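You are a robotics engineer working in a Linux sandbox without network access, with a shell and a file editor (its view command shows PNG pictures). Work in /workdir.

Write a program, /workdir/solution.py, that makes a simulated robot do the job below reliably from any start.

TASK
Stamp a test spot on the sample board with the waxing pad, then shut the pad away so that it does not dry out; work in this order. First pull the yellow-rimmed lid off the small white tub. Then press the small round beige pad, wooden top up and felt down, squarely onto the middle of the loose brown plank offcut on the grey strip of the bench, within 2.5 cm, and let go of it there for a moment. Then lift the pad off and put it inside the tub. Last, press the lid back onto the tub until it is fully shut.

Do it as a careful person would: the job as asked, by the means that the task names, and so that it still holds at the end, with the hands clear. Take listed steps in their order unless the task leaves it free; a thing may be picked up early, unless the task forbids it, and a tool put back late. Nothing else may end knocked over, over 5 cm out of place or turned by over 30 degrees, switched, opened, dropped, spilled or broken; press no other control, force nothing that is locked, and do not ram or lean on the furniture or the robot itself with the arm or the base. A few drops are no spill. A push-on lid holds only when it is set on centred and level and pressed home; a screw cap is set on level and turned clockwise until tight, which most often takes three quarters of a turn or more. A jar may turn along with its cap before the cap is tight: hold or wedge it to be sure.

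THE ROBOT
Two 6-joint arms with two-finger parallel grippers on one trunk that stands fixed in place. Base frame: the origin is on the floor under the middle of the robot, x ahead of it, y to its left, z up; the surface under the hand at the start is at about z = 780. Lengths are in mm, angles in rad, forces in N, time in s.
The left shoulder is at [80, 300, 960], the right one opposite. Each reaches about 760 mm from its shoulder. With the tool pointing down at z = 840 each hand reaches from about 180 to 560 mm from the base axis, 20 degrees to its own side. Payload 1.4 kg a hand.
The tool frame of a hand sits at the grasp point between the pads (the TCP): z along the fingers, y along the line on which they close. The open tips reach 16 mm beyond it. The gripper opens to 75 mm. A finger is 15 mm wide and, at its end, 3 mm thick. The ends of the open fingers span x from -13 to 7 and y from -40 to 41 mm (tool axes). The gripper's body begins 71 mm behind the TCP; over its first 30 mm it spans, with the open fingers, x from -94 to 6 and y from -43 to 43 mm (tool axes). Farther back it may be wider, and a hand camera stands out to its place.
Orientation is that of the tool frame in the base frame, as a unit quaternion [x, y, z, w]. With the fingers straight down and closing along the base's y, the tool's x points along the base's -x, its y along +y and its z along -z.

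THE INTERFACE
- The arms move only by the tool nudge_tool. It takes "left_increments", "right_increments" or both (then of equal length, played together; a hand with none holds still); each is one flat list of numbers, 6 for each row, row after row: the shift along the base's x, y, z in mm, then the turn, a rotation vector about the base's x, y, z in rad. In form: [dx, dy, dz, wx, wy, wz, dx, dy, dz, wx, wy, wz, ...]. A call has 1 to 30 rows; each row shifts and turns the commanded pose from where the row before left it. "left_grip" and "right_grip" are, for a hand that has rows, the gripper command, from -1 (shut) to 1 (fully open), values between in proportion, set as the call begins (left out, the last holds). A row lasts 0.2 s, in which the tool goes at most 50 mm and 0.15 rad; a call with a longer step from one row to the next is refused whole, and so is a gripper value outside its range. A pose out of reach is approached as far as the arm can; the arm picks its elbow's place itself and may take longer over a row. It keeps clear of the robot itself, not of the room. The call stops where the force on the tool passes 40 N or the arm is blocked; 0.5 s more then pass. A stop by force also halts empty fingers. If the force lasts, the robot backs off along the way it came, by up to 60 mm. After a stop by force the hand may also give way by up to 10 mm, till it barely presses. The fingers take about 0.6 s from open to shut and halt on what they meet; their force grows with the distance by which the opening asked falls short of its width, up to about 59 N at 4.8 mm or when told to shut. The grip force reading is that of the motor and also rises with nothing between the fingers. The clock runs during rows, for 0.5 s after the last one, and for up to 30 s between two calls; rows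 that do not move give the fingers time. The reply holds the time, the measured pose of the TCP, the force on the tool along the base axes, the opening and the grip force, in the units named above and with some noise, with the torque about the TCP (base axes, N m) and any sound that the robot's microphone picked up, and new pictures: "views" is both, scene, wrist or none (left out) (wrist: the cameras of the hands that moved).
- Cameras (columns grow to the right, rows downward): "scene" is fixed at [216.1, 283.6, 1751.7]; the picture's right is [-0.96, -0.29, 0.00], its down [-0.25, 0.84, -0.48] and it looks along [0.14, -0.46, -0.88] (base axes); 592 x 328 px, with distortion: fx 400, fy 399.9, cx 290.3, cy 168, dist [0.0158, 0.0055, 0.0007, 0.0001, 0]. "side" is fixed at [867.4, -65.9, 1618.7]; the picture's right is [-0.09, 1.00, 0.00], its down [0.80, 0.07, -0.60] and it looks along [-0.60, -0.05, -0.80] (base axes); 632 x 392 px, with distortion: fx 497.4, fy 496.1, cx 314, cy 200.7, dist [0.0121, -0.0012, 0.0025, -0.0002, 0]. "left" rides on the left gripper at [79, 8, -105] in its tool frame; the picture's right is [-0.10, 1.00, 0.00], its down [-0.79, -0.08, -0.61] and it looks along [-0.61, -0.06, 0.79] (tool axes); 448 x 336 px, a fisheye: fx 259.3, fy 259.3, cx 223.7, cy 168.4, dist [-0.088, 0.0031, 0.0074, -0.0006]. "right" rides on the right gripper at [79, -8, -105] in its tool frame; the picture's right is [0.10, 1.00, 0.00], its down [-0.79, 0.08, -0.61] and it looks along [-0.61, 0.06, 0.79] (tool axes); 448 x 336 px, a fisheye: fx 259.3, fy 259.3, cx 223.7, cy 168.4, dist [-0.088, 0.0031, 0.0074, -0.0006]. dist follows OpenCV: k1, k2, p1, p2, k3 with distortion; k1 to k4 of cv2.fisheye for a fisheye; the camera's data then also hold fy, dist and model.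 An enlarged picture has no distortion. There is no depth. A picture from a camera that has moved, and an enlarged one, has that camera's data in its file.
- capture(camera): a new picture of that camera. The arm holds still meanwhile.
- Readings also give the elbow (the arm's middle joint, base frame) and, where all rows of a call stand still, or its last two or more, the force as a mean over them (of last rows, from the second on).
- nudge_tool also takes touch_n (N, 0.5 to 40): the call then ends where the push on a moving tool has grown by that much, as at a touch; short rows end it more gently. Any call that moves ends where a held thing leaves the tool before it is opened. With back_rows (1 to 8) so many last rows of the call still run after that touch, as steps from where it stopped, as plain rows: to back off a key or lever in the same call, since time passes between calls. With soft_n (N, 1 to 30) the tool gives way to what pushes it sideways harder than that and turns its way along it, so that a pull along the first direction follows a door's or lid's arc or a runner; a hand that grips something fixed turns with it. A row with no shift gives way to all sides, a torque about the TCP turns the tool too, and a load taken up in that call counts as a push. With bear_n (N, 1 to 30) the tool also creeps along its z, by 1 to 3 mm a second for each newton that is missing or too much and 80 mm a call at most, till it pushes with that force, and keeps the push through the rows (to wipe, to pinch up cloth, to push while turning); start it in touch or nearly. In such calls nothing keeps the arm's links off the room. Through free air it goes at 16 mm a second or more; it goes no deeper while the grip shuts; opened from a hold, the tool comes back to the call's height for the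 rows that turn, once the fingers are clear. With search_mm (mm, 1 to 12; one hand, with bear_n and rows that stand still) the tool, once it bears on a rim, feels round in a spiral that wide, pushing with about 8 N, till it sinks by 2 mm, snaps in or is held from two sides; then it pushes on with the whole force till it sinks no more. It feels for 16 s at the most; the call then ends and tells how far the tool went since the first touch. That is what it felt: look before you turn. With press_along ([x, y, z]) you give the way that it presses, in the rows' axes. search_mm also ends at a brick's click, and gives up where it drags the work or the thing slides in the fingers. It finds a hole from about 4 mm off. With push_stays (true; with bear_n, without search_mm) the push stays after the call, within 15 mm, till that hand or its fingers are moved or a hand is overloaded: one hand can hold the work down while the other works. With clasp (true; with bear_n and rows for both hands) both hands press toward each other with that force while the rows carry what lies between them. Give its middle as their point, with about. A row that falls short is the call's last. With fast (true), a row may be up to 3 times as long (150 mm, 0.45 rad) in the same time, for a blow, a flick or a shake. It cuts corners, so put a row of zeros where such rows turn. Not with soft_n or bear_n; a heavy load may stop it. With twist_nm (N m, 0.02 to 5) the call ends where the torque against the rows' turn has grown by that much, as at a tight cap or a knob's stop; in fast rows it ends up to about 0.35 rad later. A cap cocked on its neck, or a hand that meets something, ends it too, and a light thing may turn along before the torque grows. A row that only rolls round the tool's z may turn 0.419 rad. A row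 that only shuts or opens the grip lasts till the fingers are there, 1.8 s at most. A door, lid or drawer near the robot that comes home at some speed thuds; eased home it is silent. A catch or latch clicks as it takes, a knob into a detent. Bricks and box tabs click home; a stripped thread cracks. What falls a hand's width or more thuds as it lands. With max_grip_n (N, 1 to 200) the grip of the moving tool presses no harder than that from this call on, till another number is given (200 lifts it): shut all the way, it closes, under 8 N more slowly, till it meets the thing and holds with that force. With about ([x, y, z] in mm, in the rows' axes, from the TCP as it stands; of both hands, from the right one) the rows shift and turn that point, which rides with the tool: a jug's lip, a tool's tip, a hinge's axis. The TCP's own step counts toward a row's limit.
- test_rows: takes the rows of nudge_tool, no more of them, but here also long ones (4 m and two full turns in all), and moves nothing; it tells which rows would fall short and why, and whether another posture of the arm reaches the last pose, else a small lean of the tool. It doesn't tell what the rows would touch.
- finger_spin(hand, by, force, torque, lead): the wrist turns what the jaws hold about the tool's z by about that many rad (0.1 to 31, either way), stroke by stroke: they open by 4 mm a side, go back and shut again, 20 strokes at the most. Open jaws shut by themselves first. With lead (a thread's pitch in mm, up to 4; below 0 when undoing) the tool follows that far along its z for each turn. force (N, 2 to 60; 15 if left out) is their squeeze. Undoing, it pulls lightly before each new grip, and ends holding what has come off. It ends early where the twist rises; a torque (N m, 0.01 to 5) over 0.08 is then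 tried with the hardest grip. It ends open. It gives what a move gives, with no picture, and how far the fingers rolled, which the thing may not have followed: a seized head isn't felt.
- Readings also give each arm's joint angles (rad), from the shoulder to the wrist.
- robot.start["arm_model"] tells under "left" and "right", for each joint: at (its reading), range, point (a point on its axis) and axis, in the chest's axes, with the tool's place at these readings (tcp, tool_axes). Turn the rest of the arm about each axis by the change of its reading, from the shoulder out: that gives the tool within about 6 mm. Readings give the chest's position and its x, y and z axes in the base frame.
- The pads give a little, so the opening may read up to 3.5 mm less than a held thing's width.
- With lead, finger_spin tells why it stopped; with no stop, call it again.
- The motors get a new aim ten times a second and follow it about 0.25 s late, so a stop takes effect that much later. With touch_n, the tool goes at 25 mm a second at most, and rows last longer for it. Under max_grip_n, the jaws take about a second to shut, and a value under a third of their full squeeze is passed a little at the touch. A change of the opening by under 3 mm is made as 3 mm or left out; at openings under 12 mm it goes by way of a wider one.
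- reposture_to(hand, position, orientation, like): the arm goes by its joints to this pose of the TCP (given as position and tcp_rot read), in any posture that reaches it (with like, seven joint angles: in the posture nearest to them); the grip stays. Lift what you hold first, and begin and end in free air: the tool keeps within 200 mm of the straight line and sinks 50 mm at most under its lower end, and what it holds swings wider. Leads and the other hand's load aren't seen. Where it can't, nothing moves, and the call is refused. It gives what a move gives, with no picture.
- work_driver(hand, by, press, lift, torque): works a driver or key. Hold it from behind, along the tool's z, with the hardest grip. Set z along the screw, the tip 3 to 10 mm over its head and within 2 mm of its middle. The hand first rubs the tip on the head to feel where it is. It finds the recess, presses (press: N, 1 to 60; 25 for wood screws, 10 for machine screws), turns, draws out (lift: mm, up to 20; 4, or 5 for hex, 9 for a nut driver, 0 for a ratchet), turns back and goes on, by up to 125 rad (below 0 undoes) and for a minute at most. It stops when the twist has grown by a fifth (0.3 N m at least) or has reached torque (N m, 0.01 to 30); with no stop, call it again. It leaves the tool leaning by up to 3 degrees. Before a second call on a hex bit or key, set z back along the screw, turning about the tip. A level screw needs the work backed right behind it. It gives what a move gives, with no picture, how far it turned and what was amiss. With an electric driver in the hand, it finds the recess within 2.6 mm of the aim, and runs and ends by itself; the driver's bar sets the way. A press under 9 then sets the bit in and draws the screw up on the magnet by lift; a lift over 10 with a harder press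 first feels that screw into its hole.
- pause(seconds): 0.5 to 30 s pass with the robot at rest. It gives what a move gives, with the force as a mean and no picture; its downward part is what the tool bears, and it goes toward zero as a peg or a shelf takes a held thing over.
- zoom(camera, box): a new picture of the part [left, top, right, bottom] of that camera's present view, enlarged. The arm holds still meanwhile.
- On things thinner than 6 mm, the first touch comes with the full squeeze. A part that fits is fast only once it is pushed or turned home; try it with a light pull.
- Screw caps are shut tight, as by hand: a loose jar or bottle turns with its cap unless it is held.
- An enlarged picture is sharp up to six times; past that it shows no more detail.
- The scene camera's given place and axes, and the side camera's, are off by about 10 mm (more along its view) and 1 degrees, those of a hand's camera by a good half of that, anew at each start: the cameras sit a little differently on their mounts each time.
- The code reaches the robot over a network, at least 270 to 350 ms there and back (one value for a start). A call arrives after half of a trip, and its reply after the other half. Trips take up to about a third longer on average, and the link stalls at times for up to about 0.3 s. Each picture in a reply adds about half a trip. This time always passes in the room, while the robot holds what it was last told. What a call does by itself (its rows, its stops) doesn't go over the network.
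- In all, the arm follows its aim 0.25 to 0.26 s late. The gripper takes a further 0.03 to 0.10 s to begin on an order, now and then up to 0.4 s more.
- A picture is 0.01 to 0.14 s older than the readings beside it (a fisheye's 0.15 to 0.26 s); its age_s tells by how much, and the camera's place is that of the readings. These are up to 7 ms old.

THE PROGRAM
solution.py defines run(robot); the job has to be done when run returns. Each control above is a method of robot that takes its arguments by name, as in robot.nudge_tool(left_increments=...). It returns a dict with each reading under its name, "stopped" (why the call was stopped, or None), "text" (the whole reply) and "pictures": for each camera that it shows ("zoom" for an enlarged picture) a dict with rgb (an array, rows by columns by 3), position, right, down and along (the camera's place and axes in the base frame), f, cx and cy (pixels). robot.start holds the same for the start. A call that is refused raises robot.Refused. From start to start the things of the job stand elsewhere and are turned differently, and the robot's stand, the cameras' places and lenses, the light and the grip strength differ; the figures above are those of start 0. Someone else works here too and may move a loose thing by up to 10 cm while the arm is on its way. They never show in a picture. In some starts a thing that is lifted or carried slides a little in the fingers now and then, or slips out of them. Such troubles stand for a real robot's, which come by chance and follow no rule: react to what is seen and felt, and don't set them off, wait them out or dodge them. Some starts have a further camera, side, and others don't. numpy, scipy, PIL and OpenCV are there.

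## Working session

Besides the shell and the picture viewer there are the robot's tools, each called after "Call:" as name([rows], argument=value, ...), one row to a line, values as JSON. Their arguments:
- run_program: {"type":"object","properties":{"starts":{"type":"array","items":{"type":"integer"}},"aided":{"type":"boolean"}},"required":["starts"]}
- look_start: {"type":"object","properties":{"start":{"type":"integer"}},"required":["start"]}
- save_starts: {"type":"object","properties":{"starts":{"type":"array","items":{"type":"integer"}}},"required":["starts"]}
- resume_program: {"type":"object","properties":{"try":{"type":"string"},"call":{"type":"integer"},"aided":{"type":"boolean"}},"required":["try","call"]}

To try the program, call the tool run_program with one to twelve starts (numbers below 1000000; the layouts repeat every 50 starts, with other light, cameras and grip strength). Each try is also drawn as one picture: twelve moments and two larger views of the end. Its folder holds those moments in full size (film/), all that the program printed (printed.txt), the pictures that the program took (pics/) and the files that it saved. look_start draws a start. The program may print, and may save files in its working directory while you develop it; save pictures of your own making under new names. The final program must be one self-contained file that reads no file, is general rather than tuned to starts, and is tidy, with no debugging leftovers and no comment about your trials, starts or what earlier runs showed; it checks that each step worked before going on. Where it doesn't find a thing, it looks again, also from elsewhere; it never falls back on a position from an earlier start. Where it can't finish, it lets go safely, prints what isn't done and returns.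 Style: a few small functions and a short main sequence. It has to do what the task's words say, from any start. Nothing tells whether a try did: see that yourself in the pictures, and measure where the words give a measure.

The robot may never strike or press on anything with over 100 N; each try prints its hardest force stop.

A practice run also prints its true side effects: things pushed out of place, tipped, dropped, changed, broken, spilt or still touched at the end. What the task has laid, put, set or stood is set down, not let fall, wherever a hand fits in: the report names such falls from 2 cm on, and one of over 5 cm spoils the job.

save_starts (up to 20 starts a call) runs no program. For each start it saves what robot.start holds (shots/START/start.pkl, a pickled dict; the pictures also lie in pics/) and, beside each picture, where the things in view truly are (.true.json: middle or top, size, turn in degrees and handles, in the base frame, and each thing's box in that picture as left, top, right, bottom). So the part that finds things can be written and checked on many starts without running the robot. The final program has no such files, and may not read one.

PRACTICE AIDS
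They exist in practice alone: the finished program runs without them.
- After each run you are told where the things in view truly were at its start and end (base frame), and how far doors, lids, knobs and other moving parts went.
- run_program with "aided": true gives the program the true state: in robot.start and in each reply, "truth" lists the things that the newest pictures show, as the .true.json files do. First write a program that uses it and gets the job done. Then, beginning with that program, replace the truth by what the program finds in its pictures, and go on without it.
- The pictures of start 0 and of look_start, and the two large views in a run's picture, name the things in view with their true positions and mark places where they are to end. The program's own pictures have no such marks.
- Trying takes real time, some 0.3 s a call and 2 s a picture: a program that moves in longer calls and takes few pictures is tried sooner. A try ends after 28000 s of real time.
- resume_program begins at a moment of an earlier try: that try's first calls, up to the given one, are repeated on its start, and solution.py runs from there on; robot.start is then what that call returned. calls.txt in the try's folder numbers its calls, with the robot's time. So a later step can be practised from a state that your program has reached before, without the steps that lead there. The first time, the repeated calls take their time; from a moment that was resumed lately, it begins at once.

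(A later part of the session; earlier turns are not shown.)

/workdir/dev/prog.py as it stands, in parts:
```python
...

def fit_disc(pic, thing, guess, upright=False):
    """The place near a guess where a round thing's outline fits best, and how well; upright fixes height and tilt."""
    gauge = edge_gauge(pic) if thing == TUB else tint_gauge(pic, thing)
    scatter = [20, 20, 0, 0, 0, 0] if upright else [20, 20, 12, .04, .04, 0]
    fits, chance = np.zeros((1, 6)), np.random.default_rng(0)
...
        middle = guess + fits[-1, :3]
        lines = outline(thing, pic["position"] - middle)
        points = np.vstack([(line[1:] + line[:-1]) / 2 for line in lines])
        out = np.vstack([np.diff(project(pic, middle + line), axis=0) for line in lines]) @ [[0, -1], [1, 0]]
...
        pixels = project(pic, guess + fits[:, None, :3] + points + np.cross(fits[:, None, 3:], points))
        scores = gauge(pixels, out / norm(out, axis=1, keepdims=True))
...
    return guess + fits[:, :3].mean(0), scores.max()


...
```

```bash
cd /workdir; python3 dev/rep.py '035*' | cut -c1-200; for r in 15 4 6; do echo == $r; grep -E "centre_lid|press_lid|lay_lid" runs/035_start$r/log.txt | grep -vE "centre_lid:(484|485|494)" | sed 's/ pad(.*//; s/ nud / /; s/fit_disc//; s/locate//' | cut -c8-120 | awk '/lay_lid/{b[n++]=$0; next} !f{for(i=n-5;i<n;i++)print b[i]; f=1} {if(k++<9)print}'; done
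```

```text
035_start4  384.7 stamp [ 4 -2] stow (13, -14, 826, '1', 0) lid (5 6 4)6 (4 2 4)5 tub 2 pl 0 ['#1 162 the arm was blocked (hand on something o', 'press_lid:532 the lid did not snap home', '#6 194 the 
035_start6  370.8 stamp [-7 -9] stow (6, -5, 833, '1', 0) lid (4 11 5)7 (3 5 4)6 tub 2 pl 0 ['#7 178 the arm was blocked (hand on something o', 'press_lid:532 the lid did not snap home']
035_start13  272.5 stamp [-5 -6] stow (3, -8, 844, '1', 0) lid (0 0 1)0 (0 0 1)0 tub 6 pl 0 
035_start15  637.6 stamp [ 6 -1] stow (0, -1, 855, '20', 0) lid (5 2 4)5 (4 1 4)5 tub 7 pl 1 ['#5 162 the arm was blocked (hand on something o', 'press_lid:532 the lid did not snap home', '#8 190 the 
035_start18  272.1 stamp [ 1 -7] stow (1, 2, 825, '5', 0) lid (-3 4 4)5 (0 0 1)0 tub 30 pl 1 
035_start21  276.7 stamp [3 1] stow (-2, 7, 862, '30', 0) lid (0 0 1)0 (0 0 1)0 tub 5 pl 1 
035_start27  280.7 stamp [4 4] stow (2, -5, 850, '5', 0) lid (0 0 1)0 (0 -1 1)0 tub 5 pl 0 
035_start57  273.6 stamp [-2 -3] stow (-1, -1, 852, '4', 0) lid (9 7 4)6 (0 0 1)0 tub 1 pl 1 
035_start66  267.3 stamp [1 0] stow (8, -8, 832, '3', 0) lid (1 0 1)0 (0 0 1)0 tub 11 pl 0 
035_start78  352.4 stamp [4 2] stow (-1, 6, 870, '50', 0) lid (3 6 4)5 (0 0 1)0 tub 10 pl 1 ['#4 100 the held thing left the tool; the comman', 'stamp:577 a move was stopped']
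== 15
   see lay_lid:487  lid (567 -185 881) fit 0.59  err (11 -11 1)
133 lay_lid:491 r(524 -212 892) F(-3 0 3) o8 | tub(550 -179 825)0 lid(7 5 10)13
134 lay_lid:492 r(524 -212 893) F(-1 0 0) o24 | tub(550 -179 825)0 lid(6 4 7)9
135 lay_lid:493 r(492 -255 886) F(3 0 -3) o24 | tub(550 -179 825)0 lid(5 2 4)5
136 lay_lid:494 r(485 -264 916) F(4 0 -5) o24 | tub(550 -179 825)0 lid(5 2 4)5
137 centre_lid:499 r(482 -262 952) F(-0 2 -3) o24 | tub(550 -179 825)0 lid(5 2 4)5
138 centre_lid:499 r(411 -408 978) F(2 -2 -0) o24 | tub(550 -179 825)0 lid(5 2 4)5
139 centre_lid:499 r(301 -499 1005) F(1 0 -1) o24 | tub(550 -179 825)0 lid(5 2 4)5
140 centre_lid:500 r(301 -500 1005) F(0 0 -0) o0 | tub(550 -179 825)0 lid(5 2 4)5
   see centre_lid:501  lid (568 -188 868) fit 0.68  err (13 -11 -4)
142 centre_lid:509 r(450 -396 1009) F(-5 -1 -2) o0 | tub(550 -179 825)0 lid(5 2 4)5
143 centre_lid:509 r(544 -196 1012) F(-7 -2 -3) o0 | tub(550 -179 825)0 lid(5 2 4)5
144 centre_lid:510 r(547 -193 941) F(-1 0 1) o0 | tub(550 -179 825)0 lid(5 2 4)5
   see centre_lid:511  lid (560 -173 871) fit 0.48 step (-8 15 3) err (5 4 -1)
== 4
   see lay_lid:487  lid (475 -87 882) fit 0.65  err (14 2 -1)
131 lay_lid:491 r(457 -137 876) F(-1 1 4) o8 | tub(456 -97 825)0 lid(6 8 11)10
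132 lay_lid:492 r(457 -136 875) F(-2 -0 3) o24 | tub(456 -97 825)0 lid(6 7 6)7
133 lay_lid:493 r(432 -184 872) F(1 1 -3) o24 | tub(456 -97 825)0 lid(5 6 4)6
134 lay_lid:494 r(428 -193 902) F(4 0 -5) o24 | tub(456 -97 825)0 lid(5 6 4)6
135 centre_lid:499 r(425 -192 952) F(0 1 -4) o24 | tub(456 -97 825)0 lid(5 6 4)6
136 centre_lid:499 r(399 -369 979) F(1 0 -1) o24 | tub(456 -97 825)0 lid(5 6 4)6
137 centre_lid:499 r(301 -498 1005) F(0 1 -1) o24 | tub(456 -97 825)0 lid(5 6 4)6
138 centre_lid:500 r(301 -498 1005) F(1 -1 -0) o0 | tub(456 -97 825)0 lid(5 6 4)6
   see centre_lid:501  lid (476 -89 868) fit 0.72  err (15 2 -4)
140 centre_lid:509 r(399 -406 1008) F(-5 1 -3) o0 | tub(456 -97 825)0 lid(5 6 4)6
141 centre_lid:509 r(462 -268 1010) F(-3 -2 -2) o0 | tub(456 -97 825)0 lid(5 6 4)6
142 centre_lid:509 r(460 -97 1010) F(-6 -3 -3) o0 | tub(456 -97 825)0 lid(5 6 4)6
143 centre_lid:510 r(464 -95 945) F(0 0 1) o0 | tub(456 -97 825)0 lid(5 6 4)6
== 6
   see lay_lid:487  lid (565 -34 885) fit 0.57  err (-2 -15 5)
151 lay_lid:491 r(528 -70 916) F(-2 -2 4) o8 | tub(562 -32 825)0 lid(6 13 12)16
152 lay_lid:492 r(528 -70 910) F(-1 0 1) o24 | tub(562 -32 825)0 lid(5 12 6)8
153 lay_lid:493 r(509 -120 897) F(5 -0 -3) o24 | tub(562 -32 825)0 lid(4 11 5)7
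154 lay_lid:494 r(507 -129 930) F(5 1 -2) o24 | tub(562 -32 825)0 lid(4 11 5)7
155 centre_lid:499 r(504 -130 950) F(-1 1 -2) o24 | tub(562 -32 825)0 lid(4 11 5)7
156 centre_lid:499 r(479 -293 969) F(1 0 -4) o24 | tub(562 -32 825)0 lid(4 11 5)7
157 centre_lid:499 r(407 -421 988) F(0 0 -3) o24 | tub(562 -32 825)0 lid(4 11 5)7
158 centre_lid:499 r(304 -502 1008) F(1 0 -0) o24 | tub(562 -32 825)0 lid(4 11 5)7
159 centre_lid:500 r(303 -501 1008) F(1 0 0) o0 | tub(562 -32 825)0 lid(4 11 5)7
   see centre_lid:501  lid (566 -33 868) fit 0.72  err (0 -12 -5)
161 centre_lid:509 r(425 -414 1010) F(-4 0 -2) o0 | tub(562 -32 825)0 lid(4 11 5)7
162 centre_lid:509 r(516 -260 1011) F(-7 -1 -3) o0 | tub(562 -32 825)0 lid(4 11 5)7
163 centre_lid:509 r(532 -53 1014) F(2 0 1) o0 | tub(562 -32 825)0 lid(4 11 5)7
```

```bash
cd /workdir; ls; ls dev; wc -l dev/prog.py; cat dev/prog.py
```

```text
dev
pics
runs
shots
solution.py
start0
viz
aik.py
bias.py
build.sh
cmp.py
data.py
e1.py
e10.py
e11.py
e12.py
e13.py
e14.py
e2.py
e3.py
e4.py
e5.py
e6.py
e7.py
e8.py
e9.py
fit2.py
full1.py
jumps.py
kin.py
lay.py
lib.py
lib2.py
lidstat.py
lidt.py
lidv.py
mont.py
mp.py
ov.py
ov2.py
ov3.py
ov4.py
padfit.py
padv.py
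pk.py
plan1.py
plan2.py
prog.py
prog_v1.py
prog_v2.py
reach.py
refit.py
rep.py
see.py
show.sh
sum.sh
t1.py
t2.py
t3.py
t4.py
t5.py
t6.py
trace.py
tubdata.py
tubfit.py
tubfit2.py
tubfit3.py
tv.py
v1.py
v2.py
v3.py
v4.py
v5.py
v6.py
x1.py
x2.py
x3.py
xh.py
657 dev/prog.py
"""Open the tub, stamp the plank with the waxing pad, put the pad in the tub and shut it.

Both hands pinch the lid's rim to pull it off. The right hand then keeps the lid while the left one
handles the pad. The scene camera finds things; a hand's own camera guides each grip.
Lengths are in mm and angles in degrees.
"""
import cv2
import numpy as np
from scipy.spatial.transform import Rotation as Rot

A = np.array
norm = np.linalg.norm
UP, FLAT = A([0, 0, 1.]), A([1., 1, 0])
LEFT, RIGHT = "left", "right"
SIDE = {LEFT: 1, RIGHT: -1}
OPEN = 75
BENCH = 780
CLEAR, HIGH = BENCH + 175, BENCH + 230
LID, TUB, PAD, PLANK = "lid", "open tub", "pad", "plank"
SIZE = {LID: (59, 10), TUB: (54.5, 11), PAD: (27.5, 29)}  # radius and height; of the tub, its collar's
PLANK_SIZE = (155, 215, 15)
LEVEL = {LID: BENCH + 88, TUB: BENCH + 89, PAD: BENCH + 16, PLANK: BENCH + 15}
TINTS = {  # log R/G and log G/B against grey, then their spreads; further tints are for glare and wood grain
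    LID: [(.19, 1.25, .17, .65), (.11, .68, .1, .23), (-.01, .45, .08, .25)],
    TUB: [(.15, .27, .08, .14)],
    PAD: [(.16, .31, .08, .13), (.25, .43, .06, .1)],
    PLANK: [(.38, .37, .12, .16), (.27, .19, .07, .08)],
}
SURE = {LID: .18, TUB: .45, PAD: .53, PLANK: .48}
CELL = 2.5
XS, YS = np.arange(200, 850, CELL), np.arange(-500, 600, CELL)


class Trouble(Exception):
    """A step did not go as it should."""


def check(fine, complaint):
    if not fine:
        raise Trouble(complaint)


# ---------------------------------------------------------------- arm geometry

def heading(azimuth):
    return A([np.cos(np.radians(azimuth)), np.sin(np.radians(azimuth)), 0])


def tool(azimuth, pitch, roll=0):
    """Orientation of a hand whose fingers point down at pitch 0 and level, along the azimuth, at pitch 90."""
    return Rot.from_euler("ZYZ", [azimuth, 180 - pitch, roll], degrees=True)


def from_shoulder(hand, point):
    return point - A([60, 300 * SIDE[hand], 960])


def bearing(hand, point):
    x, y, _ = from_shoulder(hand, point)
    return np.degrees(np.arctan2(y, x))


def sag(hand, point):
    """By how much a hand's readings lie beyond its true place."""
    return 8 * heading(bearing(hand, point))


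def joints(hand, point, turn):
    """The six joint angles (rad) for a pose, elbow up; a pose out of reach gives a straight elbow."""
    x, y, z = turn.as_matrix().T
    wrist = from_shoulder(hand, point - 166.5 * z - 43.9 * x)
    swing = np.arctan2(wrist[1], wrist[0])
    ahead = heading(np.degrees(swing))
    dip = (np.arctan2(z @ ahead, z[2]) + np.pi / 4) % (2 * np.pi) - np.pi / 4
    out, up = wrist @ ahead - 20 - 73.9 * np.sin(dip), wrist[2] - 73.9 * np.cos(dip)
    upper, lower = 264, 252.2
    bend = np.arccos(np.clip((out ** 2 + up ** 2 - upper ** 2 - lower ** 2) / (2 * upper * lower), -1, 1))
    lift = np.arctan2(out, up) - np.arctan2(lower * np.sin(bend), upper + lower * np.cos(bend))
    across = ahead * np.cos(dip) - UP * np.sin(dip)
    yaw, roll = np.arcsin(z @ np.cross(UP, ahead)), np.arctan2(across @ y, across @ x)
    side = SIDE[hand]
    return A([-side * swing, lift, bend + .24, dip - lift - bend - .24, np.pi / 2 + side * yaw, side * roll])


def slack(hand, point, turn, elbow=.64):
    """How far (rad) the tightest joint is from the end of its comfortable range."""
    q = joints(hand, point, turn)
    return min((q - [-2.48, -1.44, elbow, -1.33, .38, -1.96]).min(), ([2.92, 1.96, 2.85, 1.33, 2.76, 1.96] - q).min())


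def push(hand, point, turn, force):
    """The change of command that makes the soft joints press with this force and no torque."""
    steps = [joints(hand, point + 1000 * d[:3], Rot.from_rotvec(d[3:]) * turn) for d in np.eye(6) * 1e-4]
    jacobian = np.linalg.inv((A(steps) - joints(hand, point, turn)).T / 1e-4)
    return jacobian / [80, 80, 80, 10, 10, 10] @ jacobian[:3].T @ force * [1000, 1000, 1000, 1, 1, 1]


def facing(hand, point, pitch):
    """The pose at a point with the fingers pointing away from the shoulder."""
    return point, tool(bearing(hand, point), pitch)


def steepest(hand, points, least=0, most=50, elbow=1.):
    """The smallest pitch at which a hand reaches all the points with a bent elbow, or else the best one."""
    pitches = range(least, most + 1, 2)
    return max(pitches, key=lambda pitch: (min(0, *(slack(hand, *facing(hand, p, pitch), elbow) for p in points)), -pitch))


def rim_turn(hand, lid, limit, wish, most=90):
    """A nearly level orientation for pinching the lid's rim: heading close to wish, gripper short of x = limit."""
    side, options = SIDE[hand], []
    for pitch in range(most, 70, -2):
        for azimuth in bearing(hand, lid) - side * np.arange(0, 90, 2):
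            turn, way = tool(azimuth, pitch, -90 * side), heading(azimuth)
            if lid[0] - 139 * way[0] + 94 * abs(way[1]) < limit and \
                    all(slack(hand, lid - way * back + UP * rise, turn) > 0 for back, rise in ((68, 0), (100, 0), (45, 30))):
                options.append((abs(azimuth - wish), azimuth, turn))
        if options:
            return min(options, key=lambda option: option[0])[1:]
    raise Trouble(f"the {hand} hand cannot reach the lid's rim")


def between(start, end):
    """The shift and rotation vector that lead from one pose to another."""
    return np.r_[end[0] - start[0], (end[1] * start[1].inv()).as_rotvec()]


def moved(pose, step):
    return pose[0] + step[:3], Rot.from_rotvec(step[3:]) * pose[1]


def swung(hand, pose, angle):
    """A pose turned about the upright through the shoulder."""
    turn, arm = Rot.from_euler("z", angle, degrees=True), from_shoulder(hand, pose[0])
    return pose[0] - arm + turn.apply(arm), turn * pose[1]


# ---------------------------------------------------------------- seeing

def project(pic, points):
    """Pixels at which base-frame points appear in a picture."""
    ray = (points - pic["position"]) @ A([pic["right"], pic["down"], pic["along"]]).T
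    aside, k = np.hypot(ray[..., 0], ray[..., 1]) + 1e-9, pic["dist"]
    angle = np.arctan2(aside, ray[..., 2])
    if pic["model"] == "fisheye":
        radius = np.minimum(angle, 1.5)
        radius = radius * np.polyval([*k[::-1], 1], radius ** 2)
    else:
        radius = np.tan(np.minimum(angle, 1.2))
        radius = radius * np.polyval([k[1], k[0], 1], radius ** 2)
    return ray[..., :2] * (radius / aside)[..., None] * [pic["f"], pic["fy"]] + [pic["cx"], pic["cy"]]


def sample(image, pixels):
    pixels = pixels.astype("f4")
    return cv2.remap(image, pixels[..., 0], pixels[..., 1], cv2.INTER_LINEAR, borderMode=cv2.BORDER_REPLICATE)


def plane(xs, ys, z):
    return np.stack(np.meshgrid(xs, ys, z, indexing="ij"), -1)[:, :, 0]


def likeness(pic, thing):
    """How well each pixel's tint matches a thing's, from 0 to 1, with the bench taken as grey."""
    light = np.log(cv2.GaussianBlur(pic["rgb"].astype("f4"), (0, 0), .6) + 4)
    tint = light[..., :2] - light[..., 1:]
    bench = sample(np.dstack([tint, light[..., 1]]), project(pic, plane(np.arange(380, 600, 5), np.arange(-400, 500, 5), BENCH)))
    grey = bench[(np.abs(bench[..., :2] - [.06, .08]) < .16).all(-1) & (bench[..., 2] > 4.2), :2]
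    grey = np.median(grey, 0) if len(grey) > 50 else A([.06, .08])
    miss = np.min([(((tint - grey - one[:2]) / one[2:]) ** 2).sum(-1) for one in TINTS[thing]], 0)
    return (1 / (1 + miss ** 2) * (light[..., 0] > 3.6)).astype("f4")


def top_view(pic, thing, z):
    return sample(np.pad(likeness(pic, thing), 1), project(pic, plane(XS, YS, z)) + 1)


def stencils(thing):
    """Filters that answer 1 where a thing's outline is lined with its tint inside and not outside."""
    x, y = np.mgrid[-64:65, -64:65] * CELL
    if thing == PLANK:
        ways = [heading(azimuth) for azimuth in range(0, 180, 4)]
        depths = [np.minimum(PLANK_SIZE[0] / 2 - abs(x * c + y * s), PLANK_SIZE[1] / 2 - abs(y * c - x * s)) for c, s, _ in ways]
    else:
        depths = [(46 if thing == TUB else SIZE[thing][0]) + .5 - np.hypot(x, y)]
    for depth in depths:
        inside, outside = (depth > 0) & (depth < (8 if thing == LID else 20)), (depth < 0) & (depth > -14)
        yield (inside / inside.sum() - outside / outside.sum()).astype("f4")


def locate(pic, thing, z, allowed=True):
    """A thing's middle at height z and how well it fits there, among the allowed cells of the top view."""
    view = top_view(pic, thing, z)
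    fit = np.max([cv2.filter2D(view, -1, stencil) for stencil in stencils(thing)], 0) * allowed
    i, j = np.unravel_index(fit.argmax(), fit.shape)
    weight = np.maximum(fit - .85 * fit[i, j], 0) * (np.hypot(XS[:, None] - XS[i], YS - YS[j]) < 12) + 1e-12
    return A([weight.sum(1) @ XS, weight.sum(0) @ YS, z * weight.sum()]) / weight.sum(), fit[i, j]


def strip_edge(pic):
    """The x at which the brown floorboards begin beyond the grey strip."""
    brown = (top_view(pic, PLANK, LEVEL[PLANK]) > .3).mean(1)
    return XS[np.convolve(brown, np.repeat([1, -1], 16), "same").argmax()] - 8


def on_plank(pic, point):
    around = point + A([[42 * heading(azimuth) for azimuth in range(0, 360, 6)]]) - SIZE[PAD][1] / 2 * UP
    return (sample(likeness(pic, PLANK), project(pic, around)) > .3).mean() > .45


def outline(thing, eye):
    """Lines, anticlockwise as seen from the eye, along those edges of a round thing that show clearly."""
    radius, height = SIZE[thing]
    toward, half = np.degrees([np.arctan2(eye[1], eye[0]), np.arccos(min(.9, radius / norm(eye[:2])))])
    near, far = (radius * A([heading(toward + a) for a in np.linspace(start, half, 20)]) for start in (-half, 360 - half))
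    if thing == TUB:
        wall = np.outer(np.linspace(14, 45, 11), UP)
        return [near, far, near[::2] - height * UP, .955 * near[0] - wall, .955 * near[-1] - wall]
    top = UP * height / 2
    side = np.outer(np.linspace(-.7, .7, 11), top)
    rims = [near + top, near[::-1] - top] if thing == LID else [far + top, near[::-1] - .7 * top]
    return [near[-1] - side, near[0] + side, *rims]


def tint_gauge(pic, thing):
    """A measure of how well outlines, given as pixels and outward normals, part a thing's tint from the rest."""
    like = np.clip(2 * likeness(pic, thing), 0, 1)
    return lambda pixels, out: np.mean([sample(like, pixels - k * out) - sample(like, pixels + k * out) for k in (1.5, 4)], (0, 2))


def edge_gauge(pic):
    """A measure of how well outlines run along edges of any colour."""
    light = np.log(cv2.GaussianBlur(pic["rgb"].astype("f4"), (0, 0), .6) + 8) / 8
    square = ((cv2.Sobel(light, -1, 1, 0) + 1j * cv2.Sobel(light, -1, 0, 1)) ** 2).mean(-1)
    edges = cv2.GaussianBlur(np.dstack([square.real, square.imag]), (0, 0), .8)
    slope = norm(edges, axis=2, keepdims=True) ** .5
    edges /= slope * (slope + .04) + 1e-9
    return lambda pixels, out: (sample(edges, pixels) @ [1, 1j] / (out @ [1, 1j]) ** 2).real.mean(1)


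def fit_disc(pic, thing, guess, upright=False):
    """The place near a guess where a round thing's outline fits best, and how well; upright fixes height and tilt."""
    gauge = edge_gauge(pic) if thing == TUB else tint_gauge(pic, thing)
    scatter = [20, 20, 0, 0, 0, 0] if upright else [20, 20, 12, .04, .04, 0]
    fits, chance = np.zeros((1, 6)), np.random.default_rng(0)
    for spread in .8 ** np.arange(18):
        middle = guess + fits[-1, :3]
        lines = outline(thing, pic["position"] - middle)
        points = np.vstack([(line[1:] + line[:-1]) / 2 for line in lines])
        out = np.vstack([np.diff(project(pic, middle + line), axis=0) for line in lines]) @ [[0, -1], [1, 0]]
        fits = np.repeat(fits, 3000 // len(fits), 0) + spread * chance.normal(size=(3000, 6)) * scatter
        pixels = project(pic, guess + fits[:, None, :3] + points + np.cross(fits[:, None, 3:], points))
        scores = gauge(pixels, out / norm(out, axis=1, keepdims=True))
        fits = fits[(scores - norm(fits / [200, 200, 120, .55, .55, 1], axis=1) ** 2).argsort()[-30:]]
    return guess + fits[:, :3].mean(0), scores.max()


def mount_error(pic, point, turn):
    """How far a hand camera sits from its given place, in tool axes, judged by the open fingertips."""
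    along = np.linspace(.1, 1, 6)[:, None]
    edges = np.vstack([[5, 37.5, 16] + along * [-13, 0, -6], [7, 40, 16] + along * [0, 3.8, -26], [[7, 38.7, 16]] * 6])
    out = np.repeat([[0, -1.2, 0], [0, 1.2, 0], [0, 0, 2.5]], 6, 0)
    edges, out = (np.vstack([one, one * [1, -1, 1]]) for one in (edges, out))
    light = np.log(cv2.GaussianBlur(pic["rgb"].astype("f4").mean(2), (0, 0), .8) + 4)
    best = np.zeros(3)
    for step in (1.5, .4):
        shifts = best + step * np.mgrid[-9:10, -9:10, -9:10].reshape(3, -1).T
        bright, dark = (sample(light, project(pic, point + (edges + k * out - shifts[:, None]) @ turn.as_matrix().T)) for k in (1, -1))
        best = shifts[np.clip(bright - dark, -.5, .5).mean(1).argmax()]
    return best


# ---------------------------------------------------------------- the robot

class Rig:
    """The robot, its newest readings and commands, and what is known of the bench."""

    def __init__(self, robot):
        self.robot, self.now = robot, dict(robot.start)
        self.told = {hand: self.pose(hand) for hand in SIDE}
        self.mount = {hand: mount_error(self.now["pictures"][hand], *self.pose(hand)) for hand in SIDE}
        self.edge = strip_edge(self.now["pictures"]["scene"])
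        self.cameras = [camera for camera in ("scene", "side", LEFT) if camera in self.now["pictures"]]
        self.blind = 0  # how often the present step has missed a thing
        self.bias = np.zeros(3)  # from a place in the overview to the same place in a hand's camera
        self.taken = {}  # the pose at which each hand took its load
        self.sealed, self.tub, self.aside = True, None, None

    def pose(self, hand):
        return A(self.now[hand + "_position"], float), Rot.from_quat(self.now[hand + "_tcp_rot"])

    def opening(self, hand):
        return self.now[hand + "_opening"]

    def call(self, name, **args):
        reply = getattr(self.robot, name)(**args)
        self.now.update(reply)
        heard = " ".join(line for line in reply["text"].splitlines() if line.startswith("heard"))
        self.sealed = "snap" in heard or self.sealed and "pop" not in heard
        return reply

    def shift(self, steps, stride=25, width=None, rest=0):
        """Change each hand's command by its step (a shift, or a shift and a turn); gives the reason for a stop."""
< truncated lines 384-401 >
...2.5 for hand in goals):
                break

    def travel(self, hand, point, turn):
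        """Swing a hand through free air, round its shoulder."""
        start = self.told[hand]
        swing = bearing(hand, point) - bearing(hand, start[0])
        step = between(start, swung(hand, (point, turn), -swing))
        for share in np.linspace(0, 1, int(abs(swing) / 30) + 2)[1:]:
            goal = swung(hand, moved(start, share * step), share * swing)
            check(not self.shift({hand: between(self.told[hand], goal)}, stride=30), "a move was stopped")

    def grip(self, width, *hands):
        self.shift({hand: np.zeros(3) for hand in hands}, width=width, rest=1)

    def rise(self, hand):
        """Lift a hand clear of the tub, drawing it in as far as keeps the elbow bent."""
        point, turn = self.pose(hand)
        if point[2] < CLEAR - 10:
            steps = [UP * (CLEAR - point[2]) - heading(bearing(hand, point)) * back for back in (0, 20, 40)]
            self.shift({hand: max(steps, key=lambda step: min(0, slack(hand, point + step, turn, .9)))})

    def hover(self, hand, point):
        """Go high over a point, well clear of everything on the strip."""
        point = A([*point[:2], HIGH], float)
        self.rise(hand)
        self.travel(hand, *facing(hand, point, steepest(hand, [point], 20, 80)))

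    def park(self, hand):
        self.hover(hand, (300, 500 * SIDE[hand]))

    def picture(self, camera):
        pic = self.call("capture", camera=camera)["pictures"][camera]
        if camera in SIDE:
            pic["position"] = pic["position"] + self.pose(camera)[1].apply(self.mount[camera])
        return pic

    def sight(self, hand, thing, guess, within):
        """Where a hand's own camera sees a thing, in terms of that hand's readings."""
        middle, fit = fit_disc(self.picture(hand), thing, guess)
        check(fit > (.4 if thing == TUB else .25) and norm(middle - guess) < within, f"the {thing} is no longer where it was")
        return middle

    def overview(self, thing):
        """A picture of the strip: from the scene camera, or from elsewhere when that has missed a thing twice."""
        camera = self.cameras[max(0, self.blind - 1) % len(self.cameras)]
        if camera != LEFT:
            return self.picture(camera)
        lookout = A([self.edge - 170, -130 if thing in (LID, TUB) else 130, BENCH + 300])
        lookout -= 210 * heading(bearing(LEFT, lookout))
        self.travel(LEFT, *facing(LEFT, lookout, steepest(LEFT, [lookout], 30, 60, .8)))
        pic = self.picture(LEFT)
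        self.park(LEFT)
        return pic

    def area(self, thing):
        """The cells of the top view where a thing can be."""
        strip = abs(XS[:, None] - self.edge + 160) < 148
        if self.tub is None:
            return strip & (YS > -400)
        from_tub = np.hypot(XS[:, None] - self.tub[0], YS - self.tub[1])
        return strip & {LID: from_tub < 220, TUB: from_tub < 140}.get(thing, (from_tub > 70) & (YS > -400))

    def spot(self, thing, z=None):
        """Where a thing is seen on the strip, or None."""
        pic = self.overview(thing)
        middle, fit = locate(pic, thing, z or LEVEL[thing] - 20 * (thing == TUB), self.area(thing))
        if thing == TUB:
            middle, fit = fit_disc(pic, TUB, middle + 20 * UP, upright=True)
        if thing == PAD and on_plank(pic, middle):
            middle, fit = locate(pic, PAD, LEVEL[PAD] + PLANK_SIZE[2], self.area(PAD))
        return middle if fit > SURE[thing] else None

    def find(self, thing, z=None):
        middle = self.spot(thing, z)
        self.blind += middle is None
        check(middle is not None, f"the {thing} is not to be seen")
        return middle


# ---------------------------------------------------------------- the lid

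def holds(rig, hand, thing):
    return abs(rig.opening(hand) - {LID: 8.5, PAD: 54}[thing]) < 6


def pinch_rim(rig):
    """Pinch the lid's rim from both sides with level fingers; gives each hand's heading."""
    rig.grip(45, LEFT, RIGHT)
    lid = rig.tub = rig.find(LID)
    right, right_turn = rim_turn(RIGHT, lid, rig.edge - 50, 90)
    left, left_turn = rim_turn(LEFT, lid, rig.edge, right - 140)
    ways, turns = {LEFT: heading(left), RIGHT: heading(right)}, {LEFT: left_turn, RIGHT: right_turn}
    seen = {LEFT: lid, RIGHT: lid}

    def poses(back, rise):
        return {hand: (seen[hand] - ways[hand] * back + UP * rise, turns[hand]) for hand in SIDE}

    for hand, pose in poses(115, 85).items():
        rig.travel(hand, *pose)
    for back, rise, within, stride in ((105, 14, 70, 25), (88, 6, 40, 6), (77, 2, 30, 6)):
        seen = {hand: rig.sight(hand, LID, seen[hand], within) for hand in SIDE}
        rig.go(poses(back, rise), stride, tries=2)
    rig.bias = np.mean([seen[hand] - lid - sag(hand, lid) for hand in SIDE], 0) * FLAT
    rig.shift({hand: ways[hand] * 6 for hand in SIDE}, stride=3)
    rig.grip(18, LEFT, RIGHT)
    rig.shift({hand: ways[hand] * -3 for hand in SIDE})
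    rig.grip(0, LEFT, RIGHT)
    check(all(holds(rig, hand, LID) for hand in SIDE), "the fingers missed the lid's rim")
    rig.shift({hand: ways[hand] * -3 for hand in SIDE})
    return ways


def lift_lid(rig, way):
    """Pull the pinched lid up with both hands, then take a deeper grip on it with the right one."""
    start = rig.pose(RIGHT)
    for _ in range(25):
        if rig.pose(RIGHT)[0][2] > start[0][2] + 32:
            break
        check(not rig.shift({hand: UP * (4 if rig.sealed else 10) for hand in SIDE}, stride=4), "the lid left the fingers")
    check(not rig.sealed, "the lid did not come off")
    apart = rig.pose(RIGHT)[0] - rig.pose(LEFT)[0] + 16 * way
    rig.grip(24, RIGHT)
    rig.go({RIGHT: (rig.pose(LEFT)[0] + apart, start[1])}, stride=6, tries=3)
    rig.grip(0, RIGHT)
    check(holds(rig, RIGHT, LID), "the right hand did not get the lid")
    rig.taken[RIGHT] = start[0] + 16 * way + 10 * UP, start[1]


def pull_lid(rig):
    """Take the lid off and hold it beside the tub in the right hand."""
    ways = pinch_rim(rig)
    seats = {hand: rig.pose(hand) for hand in SIDE}
    try:
        lift_lid(rig, ways[RIGHT])
    except Trouble:
        rig.go(seats, stride=4)
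        rig.grip(30, LEFT, RIGHT)
        raise
    rig.grip(OPEN, LEFT)
    rig.shift({LEFT: ways[LEFT] * -35})
    rig.park(LEFT)
    middle = seats[RIGHT][0] + 62 * ways[RIGHT]
    aside = middle + 160 * heading(bearing(RIGHT, middle) - 102)
    aside[0] = min(aside[0], rig.edge - 115)
    aside[1] = middle[1] - np.sqrt(160 ** 2 - (aside[0] - middle[0]) ** 2)
    azimuth, turn = rim_turn(RIGHT, aside, rig.edge - 50, 90)
    rig.aside = aside - 45 * heading(azimuth) + 42 * UP, turn
    rig.go({RIGHT: rig.aside}, stride=15, tries=2)
    check(holds(rig, RIGHT, LID), "the lid left the fingers")


def lay_lid(rig):
    """Lay the lid on the tub, a little beyond its middle, so that the far side of its skirt hangs over the rim."""
    rig.go({RIGHT: rig.aside}, stride=15)
    rig.tub = rig.find(TUB)
    azimuth, turn = rim_turn(RIGHT, rig.tub, rig.edge - 50, 90, 80)
    way, level = heading(azimuth), rig.taken[RIGHT][0][2] - 10 + 40 * (.07 - turn.apply(UP)[2])
    aim = rig.tub + 6 * way + 2 * heading(bearing(RIGHT, rig.tub) + 90)

    def miss():
        return (aim - rig.find(LID, LEVEL[LID] + rig.pose(RIGHT)[0][2] - level)) * FLAT

    off = miss() + 45 * (rig.pose(RIGHT)[1].apply(UP) - turn.apply(UP))
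    for rise in (36, 22, 13, 13):
        rig.go({RIGHT: (np.r_[(rig.pose(RIGHT)[0] + off)[:2], level + rise], turn)}, stride=12, tries=2)
        off = miss()
        if rise == 13 and norm(off) < 3:
            break
    check(norm(off) < 8 and holds(rig, RIGHT, LID), "the lid is not over the tub")
    rig.shift({RIGHT: -5 * UP}, stride=4)
    rig.grip(24, RIGHT)
    rig.shift({RIGHT: -55 * way}, stride=4)
    rig.shift({RIGHT: -10 * way + 30 * UP})


def centre_lid(rig):
    """Stroke the lid's overhanging side inward till it drops into its seat; gives its middle and the hand's turn."""
    rig.park(RIGHT)
    rig.grip(0, RIGHT)
    lid = rig.find(LID)
    ahead, off = bearing(RIGHT, lid), (lid - rig.tub) * FLAT
    side = heading(ahead + 90) + (off / 4 if norm(off) > 8 else 0)
    side /= norm(side)
    pitch = steepest(RIGHT, [lid + 90 * side, lid + 90 * side + 60 * UP, lid + 70 * UP])
    roll = np.degrees(np.arctan(side @ heading(ahead) / (side @ heading(ahead + 90))))
    turn = tool(ahead, pitch, roll)
    view = lid + 25 * UP - 50 * turn.apply(UP)
    rig.hover(RIGHT, view)
    rig.go({RIGHT: (view, turn)})
    lid = rig.sight(RIGHT, LID, lid, 70)
    rim = lid + turn.apply([3, 0, 0]) + 63 * side
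    for out, rise, stride in ((25, 45, 15), (25, 4, 10), (10, 0, 5)):
        rig.go({RIGHT: (rim + out * side + rise * UP, turn)}, stride)
    rig.shift({RIGHT: -32 * side + 4 * UP}, stride=4, rest=1)
    rig.shift({RIGHT: 32 * side}, stride=10)
    rig.shift({RIGHT: 60 * UP}, stride=15)
    return lid - 4 * side, turn


def press_lid(rig, lid, turn):
    """Press the middle of the lid with the fingertips, harder and harder, until it snaps home."""
    point = lid + 5 * UP - turn.apply([7, 0, 16])
    rig.go({RIGHT: (point + 30 * UP, turn)}, stride=12)
    rig.go({RIGHT: (point + 15 * UP, turn)}, stride=12, tries=2)
    above = moved(rig.told[RIGHT], np.r_[35 * UP, 0, 0, 0])
    rig.go({RIGHT: (point, turn)}, stride=4)
    for _ in range(8):
        if rig.shift({RIGHT: push(RIGHT, point, turn, -4 * UP)}, stride=6, rest=1) or rig.sealed:
            break
    rig.shift({RIGHT: between(rig.told[RIGHT], above)}, stride=15)
    check(rig.sealed, "the lid did not snap home")


def shut_tub(rig):
    if holds(rig, RIGHT, LID):
        lay_lid(rig)
    press_lid(rig, *centre_lid(rig))


# ---------------------------------------------------------------- the pad

def pick_pad(rig, pad, least, rise):
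    """Grip the pad across its side; gives the pitch and the offset from the overview's places to the hand's."""
    pad = pad + sag(LEFT, pad)
    pitch = steepest(LEFT, [pad, pad + 60 * UP], least)
    seen, turn = facing(LEFT, pad + rig.bias, pitch)
    axis = turn.apply(UP)
    rig.grip(OPEN, LEFT)
    rig.hover(LEFT, seen - 90 * axis)
    for back, within in ((90, 60), (55, 20), (22, 20)):
        rig.go({LEFT: (seen + rise * UP - back * axis, turn)})
        seen = rig.sight(LEFT, PAD, seen, within)
    if norm((seen - pad - rig.bias) * FLAT) > 18:
        let_go(rig, LEFT)
        bias = (seen - sag(LEFT, seen) - rig.find(PAD)) * FLAT
        rig.bias = bias if norm(bias - rig.bias) < 50 else rig.bias
        raise Trouble("the pad is not quite where the overview showed it")
    rig.go({LEFT: (seen + rise * UP, turn)}, stride=8, tries=3)
    rig.grip(0, LEFT)
    check(holds(rig, LEFT, PAD), "the fingers missed the pad")
    rig.taken[LEFT], rig.bias = rig.pose(LEFT), (seen - pad) * FLAT
    return pitch, rig.pose(LEFT)[0] - pad


def carry_pad(rig, point, turn, stride):
    rig.go({LEFT: (point, turn)}, stride, tries=1 if stride > 20 else 2)
    check(holds(rig, LEFT, PAD), "the pad left the fingers")


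def stamp(rig):
    """Press the pad onto the middle of the plank and let go of it there."""
    plank, pad = rig.find(PLANK), rig.find(PAD)
    plank = plank + sag(LEFT, plank) + 16 * UP
    pitch, offset = pick_pad(rig, pad, steepest(LEFT, [plank, plank + 60 * UP], 14), 5)
    point, turn = facing(LEFT, plank + offset, pitch)
    carry_pad(rig, np.r_[rig.pose(LEFT)[0][:2], point[2] + 35], rig.taken[LEFT][1], 22)
    carry_pad(rig, point + 30 * UP, turn, 22)
    carry_pad(rig, point + 10 * UP, turn, 10)
    carry_pad(rig, point - 5 * UP, turn, 5)
    step = push(LEFT, point, turn, -6 * UP)
    rig.shift({LEFT: step}, stride=6, rest=3)
    rig.shift({LEFT: -.8 * step}, stride=8)
    rig.grip(OPEN, LEFT)
    rig.shift({LEFT: -45 * turn.apply(UP) + 30 * UP}, stride=15)
    rig.park(LEFT)
    check(norm((rig.find(PAD) - rig.find(PLANK))[:2]) < 18, "the pad is off the plank's middle")


def stow_pad(rig):
    """Lower the pad into the tub as far as the fingers go, and let go."""
    rig.tub = rig.find(TUB)
    pad, way = rig.find(PAD), heading(bearing(LEFT, rig.tub))
    short = way * np.interp(from_shoulder(LEFT, rig.tub) @ way, [600, 750], [0, 18])
    point = rig.tub + sag(LEFT, rig.tub) - short - 8 * UP
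    point += pick_pad(rig, pad, steepest(LEFT, [point, point + 50 * UP], 22, 50, .7), 7)[1]
    pitch = steepest(LEFT, [point, point + 50 * UP], 22, 80, .7)
    turn = facing(LEFT, point, pitch)[1]
    carry_pad(rig, np.r_[rig.pose(LEFT)[0][:2], point[2] + 60], rig.taken[LEFT][1], 22)
    carry_pad(rig, point + 60 * UP - 25 * way, turn, 22)
    point = rig.sight(LEFT, TUB, point + short, 50) - short
    carry_pad(rig, point + 38 * UP, turn, 8)
    check(norm((rig.pose(LEFT)[0] - point) * FLAT) < 15, "the left hand cannot reach over the tub")
    rig.go({LEFT: (point + 8 * UP, turn)}, stride=6)
    rig.shift({LEFT: UP * (.55 * pitch - 65)}, stride=5, rest=1)
    rig.grip(65, LEFT)
    rig.shift({LEFT: 80 * UP - 25 * way}, stride=12)
    rig.park(LEFT)
    rig.tub = rig.find(TUB)
    check(rig.spot(PAD) is None, "the pad is not in the tub")


# ---------------------------------------------------------------- the job

def let_go(rig, hand):
    """Put back what a hand holds, and take the hand out of the way."""
    if hand in rig.taken and holds(rig, hand, PAD if hand == LEFT else LID):
        point, turn = rig.taken.pop(hand)
        rig.rise(hand)
        rig.travel(hand, np.r_[point[:2], CLEAR - 20], turn)
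        rig.go({hand: (point, turn)}, stride=8, tries=2)
    rig.grip(OPEN if rig.opening(hand) > 48 else 30, hand)
    if rig.pose(hand)[0][2] < CLEAR - 10:
        rig.shift({hand: 8 * UP - 45 * rig.pose(hand)[1].apply(UP)}, stride=10)
    rig.park(hand)


def attempt(rig, step, *hands):
    """Try a step a few times, each time with these hands freed first; tells whether it worked."""
    rig.blind = 0
    for _ in range(8):
        try:
            for hand in hands:
                let_go(rig, hand)
            step(rig)
            return True
        except (Trouble, rig.robot.Refused) as trouble:
            print(f"{step.__name__}: {trouble}")
    return False


def stand_clear(rig):
    for hand in SIDE:
        let_go(rig, hand)


def run(robot):
    rig = Rig(robot)
    opened = attempt(rig, pull_lid, LEFT, RIGHT)
    stamped = opened and attempt(rig, stamp, LEFT)
    stowed = stamped and attempt(rig, stow_pad, LEFT)
    shut = rig.sealed or attempt(rig, shut_tub, LEFT)
    clear = attempt(rig, stand_clear)
    steps = {"opening the tub": opened, "stamping": stamped, "putting the pad away": stowed,
             "shutting the tub": shut, "standing clear": clear}
    missing = [name for name, done in steps.items() if not done]
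    print("Not done: " + ", ".join(missing) if missing else "Done.")
```

```bash
cd /workdir; sed -n 290,325p dev/prog.py; cat dev/trace.py; cat dev/rep.py; cat dev/sum.sh; ls runs | tail -15
```

```text
        return A(self.now[hand + "_position"], float), Rot.from_quat(self.now[hand + "_tcp_rot"])

    def opening(self, hand):
        return self.now[hand + "_opening"]

    def call(self, name, **args):
        reply = getattr(self.robot, name)(**args)
        self.now.update(reply)
        heard = " ".join(line for line in reply["text"].splitlines() if line.startswith("heard"))
        self.sealed = "snap" in heard or self.sealed and "pop" not in heard
        return reply

    def shift(self, steps, stride=25, width=None, rest=0):
        """Change each hand's command by its step (a shift, or a shift and a turn); gives the reason for a stop."""
        steps = {hand: np.r_[step, 0, 0, 0][:6] for hand, step in steps.items()}
        count = max(int(max(norm(step[:3]) / stride, norm(step[3:]) / .09)) + 1 for step in steps.values())
        shares = np.r_[-np.diff(np.cos(np.linspace(0, np.pi, min(count, 30 - rest) + 1))) / 2, [0] * rest]
        args = {hand + "_increments": np.outer(shares, step).ravel().tolist() for hand, step in steps.items()}
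        if width is not None:
            args.update({hand + "_grip": 2 * width / OPEN - 1 for hand in steps})
        reply = self.call("nudge_tool", **args)
        cut = reply["stopped"] or "out of reach" in reply["text"]
        self.told.update({hand: self.pose(hand) if cut else moved(self.told[hand], step) for hand, step in steps.items()})
        return reply["stopped"]

    def go(self, goals, stride=25, tries=1):
        """Move hands to poses; the commands keep a limited lead to make up for sag and friction."""
        for _ in range(tries):
            leads = {hand: between(self.pose(hand), self.told[hand]) for hand in goals}
            aims = {hand: moved(goals[hand], lead * min(1, 22 / (norm(lead[:3]) + 1e-9))) for hand, lead in leads.items()}
            check(not self.shift({hand: between(self.told[hand], aims[hand]) for hand in goals}, stride, rest=2), "a move was stopped")
            if all(norm(self.pose(hand)[0] - goals[hand][0]) < 2.5 for hand in goals):
                break

    def travel(self, hand, point, turn):
        """Swing a hand through free air, round its shoulder."""


# ======== dev tracer
import pickle, sys, traceback
np.set_printoptions(precision=1, suppress=True, linewidth=200)
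_L = open('log.txt', 'w'); _T = {}; _S = []; _st = {'t': 0}
_N = {LID: 'lid', TUB: 'wood filler tub', PAD: 'felt wax pad', PLANK: 'plank offcut'}
def log(*a): print(f"{_st['t']:6.1f}", *a, file=_L, flush=True)
def _C(k): return A(_T[_N[k]]['centre']) if _N[k] in _T else A([0., 0, 0])
def _where():
    f = sys._getframe(2); o = []
    while f:
        if f.f_code.co_name in ('pinch_rim', 'pull_lid', 'lay_lid', 'press_lid', 'pick_pad', 'stamp', 'stow_pad', 'let_go', 'shut_tub', 'lift_lid', 'centre_lid'): o.append(f'{f.f_code.co_name}:{f.f_lineno}')
        f = f.f_back
    return o[0] if o else '-'
def _v(x): return '(' + ' '.join(f'{a:.0f}' for a in x) + ')'
def _tl(k): return _T.get(_N[k], {}).get('tilt', 0)
_call = Rig.call
def call(s, name, **a):
    r = _call(s, name, **a); _st['t'] = s.now['time']; _st['n'] = _st.get('n', 0) + 1
    for t in r.get('truth') or []: _T[t['name']] = t
    x = [l[:130] for l in r['text'].split('\n') if l and not l.startswith(('left_', 'right_', 'chest', 'time', 'right joints', 'left joints', 'stops so far', 'taken'))]
    if name != 'capture':
        hs = [h for h in SIDE if h + '_increments' in a or a.get('hand') == h]
        log(_st['n'], _where(), name[:3], *[f"{h[0]}{_v(s.pose(h)[0])} F{_v(s.now[h + '_wrist_force'])} o{s.opening(h):.0f}" for h in hs],
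            *([f"| tub{_v(_C(TUB))}{_tl(TUB)} lid{_v(_C(LID) - _C(TUB) - [0, 0, 43])}{_tl(LID)} pad{_v(_C(PAD))}{_tl(PAD)} pl{_v(_C(PLANK)[:2])}"] if _T else []), *(['!!', x] if x else []))
    return r
Rig.call = call
def _wrap(name):
    f = globals()[name]
    def g(pic, thing, *a, **k):
        r = f(pic, thing, *a, **k); m = r[0]
        _S.append(dict(f=name, pic=pic, thing=thing, args=a, res=r, T=dict(_T), at=_where(), n=_st.get('n')))
        log('   see', _where(), name, thing, None if m is None else _v(m), f'fit {r[1]:.2f}', '' if name == 'locate' else 'step ' + _v(m - a[0]), 'err ' + _v(m - _C(thing)) if _T and m is not None else '')
        return r
    globals()[name] = g
_wrap('locate'); _wrap('fit_disc')
_check = check
def check(fine, why):
    if not fine: log('TROUBLE', _where(), why)
    _check(fine, why)
_run = run
def run(robot):
    for t in robot.start.get('truth') or []: _T[t['name']] = t
    try: _run(robot)
    finally: pickle.dump(_S, open('shots.pkl', 'wb'))
import sys,glob,re,numpy as np
# one line per run: troubles, slips, stamp miss, lid offsets, tub tilt
V=lambda s:np.array(s.split(),float)
for d in sorted(sum([glob.glob('runs/'+a) for a in sys.argv[1:]],[]),key=lambda d:(d.split('_')[0],int(d.split('start')[1]))):
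    L=open(d+'/log.txt').read().split('\n'); o=[]; R=[]
    for l in L:
        if 'TROUBLE' in l: o.append(l.split('TROUBLE ')[1])
        m=re.search(r'(\d+) (\S+) .*!! (.*)',l)
        if m:
            t=m[3]
            if 'heard' in t and not re.search(r"heard: (pop|snap)'",t): o.append(f'#{m[1]} {m[2]} {t[:50]}')
            if 'stopped' in t: o.append(f'#{m[1]} {m[2]} '+re.sub(r'.*?\): ','',t)[:40])
        m=re.search(r'(\d+) (\w+):\d+ nud (.*) \| tub\((.*?)\)(\d*) lid\((.*?)\)(\d*) pad\((.*?)\)(\d*) pl\((.*?)\)',l)
        if m: R.append(dict(f=m[2],h=m[3],tub=V(m[4]),tt=int(m[5] or 0),lid=f'({m[6]}){m[7]}',pad=V(m[8]),pt=m[9],pl=V(m[10])))
    if not R: print(d[5:],o); continue
    F=lambda f:[r for r in R if r['f']==f]
    st=F('stamp'); sw=[r for r in F('stow_pad') if re.search(r'o5\d',r['h'])]; ce=F('centre_lid'); pr=F('press_lid')
    print(d[5:],L[-2][:6],'stamp',(st[-1]['pad'][:2]-st[-1]['pl']).astype(int) if st else None,
      'stow',(*((sw[-1]['pad']-sw[-1]['tub'])[:2].astype(int).tolist()),int(sw[-1]['pad'][2]),sw[-1]['pt'],max(r['tt'] for r in F('stow_pad'))) if sw else None,
      'lid',ce[0]['lid'] if ce else None,pr[0]['lid'] if pr else None,'tub',int(np.linalg.norm((R[-1]['tub']-R[0]['tub'])[:2])),'pl',int(np.linalg.norm(R[-1]['pl']-R[0]['pl'])),o or '')
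#!/bin/bash
# compact view of a run: sum.sh run pattern
grep -E "$2" runs/$1/log.txt | sed 's/ pl([0-9 ]*)//; s/hand out of reach, approached as far as the arm can//; s/ nud / /; s/fit_disc//; s/locate//' | cut -c8-${3:-175}
033_start69
033_start74
034_start57
034_start62
034_start66
035_start13
035_start15
035_start18
035_start21
035_start27
035_start4
035_start57
035_start6
035_start66
035_start78
```

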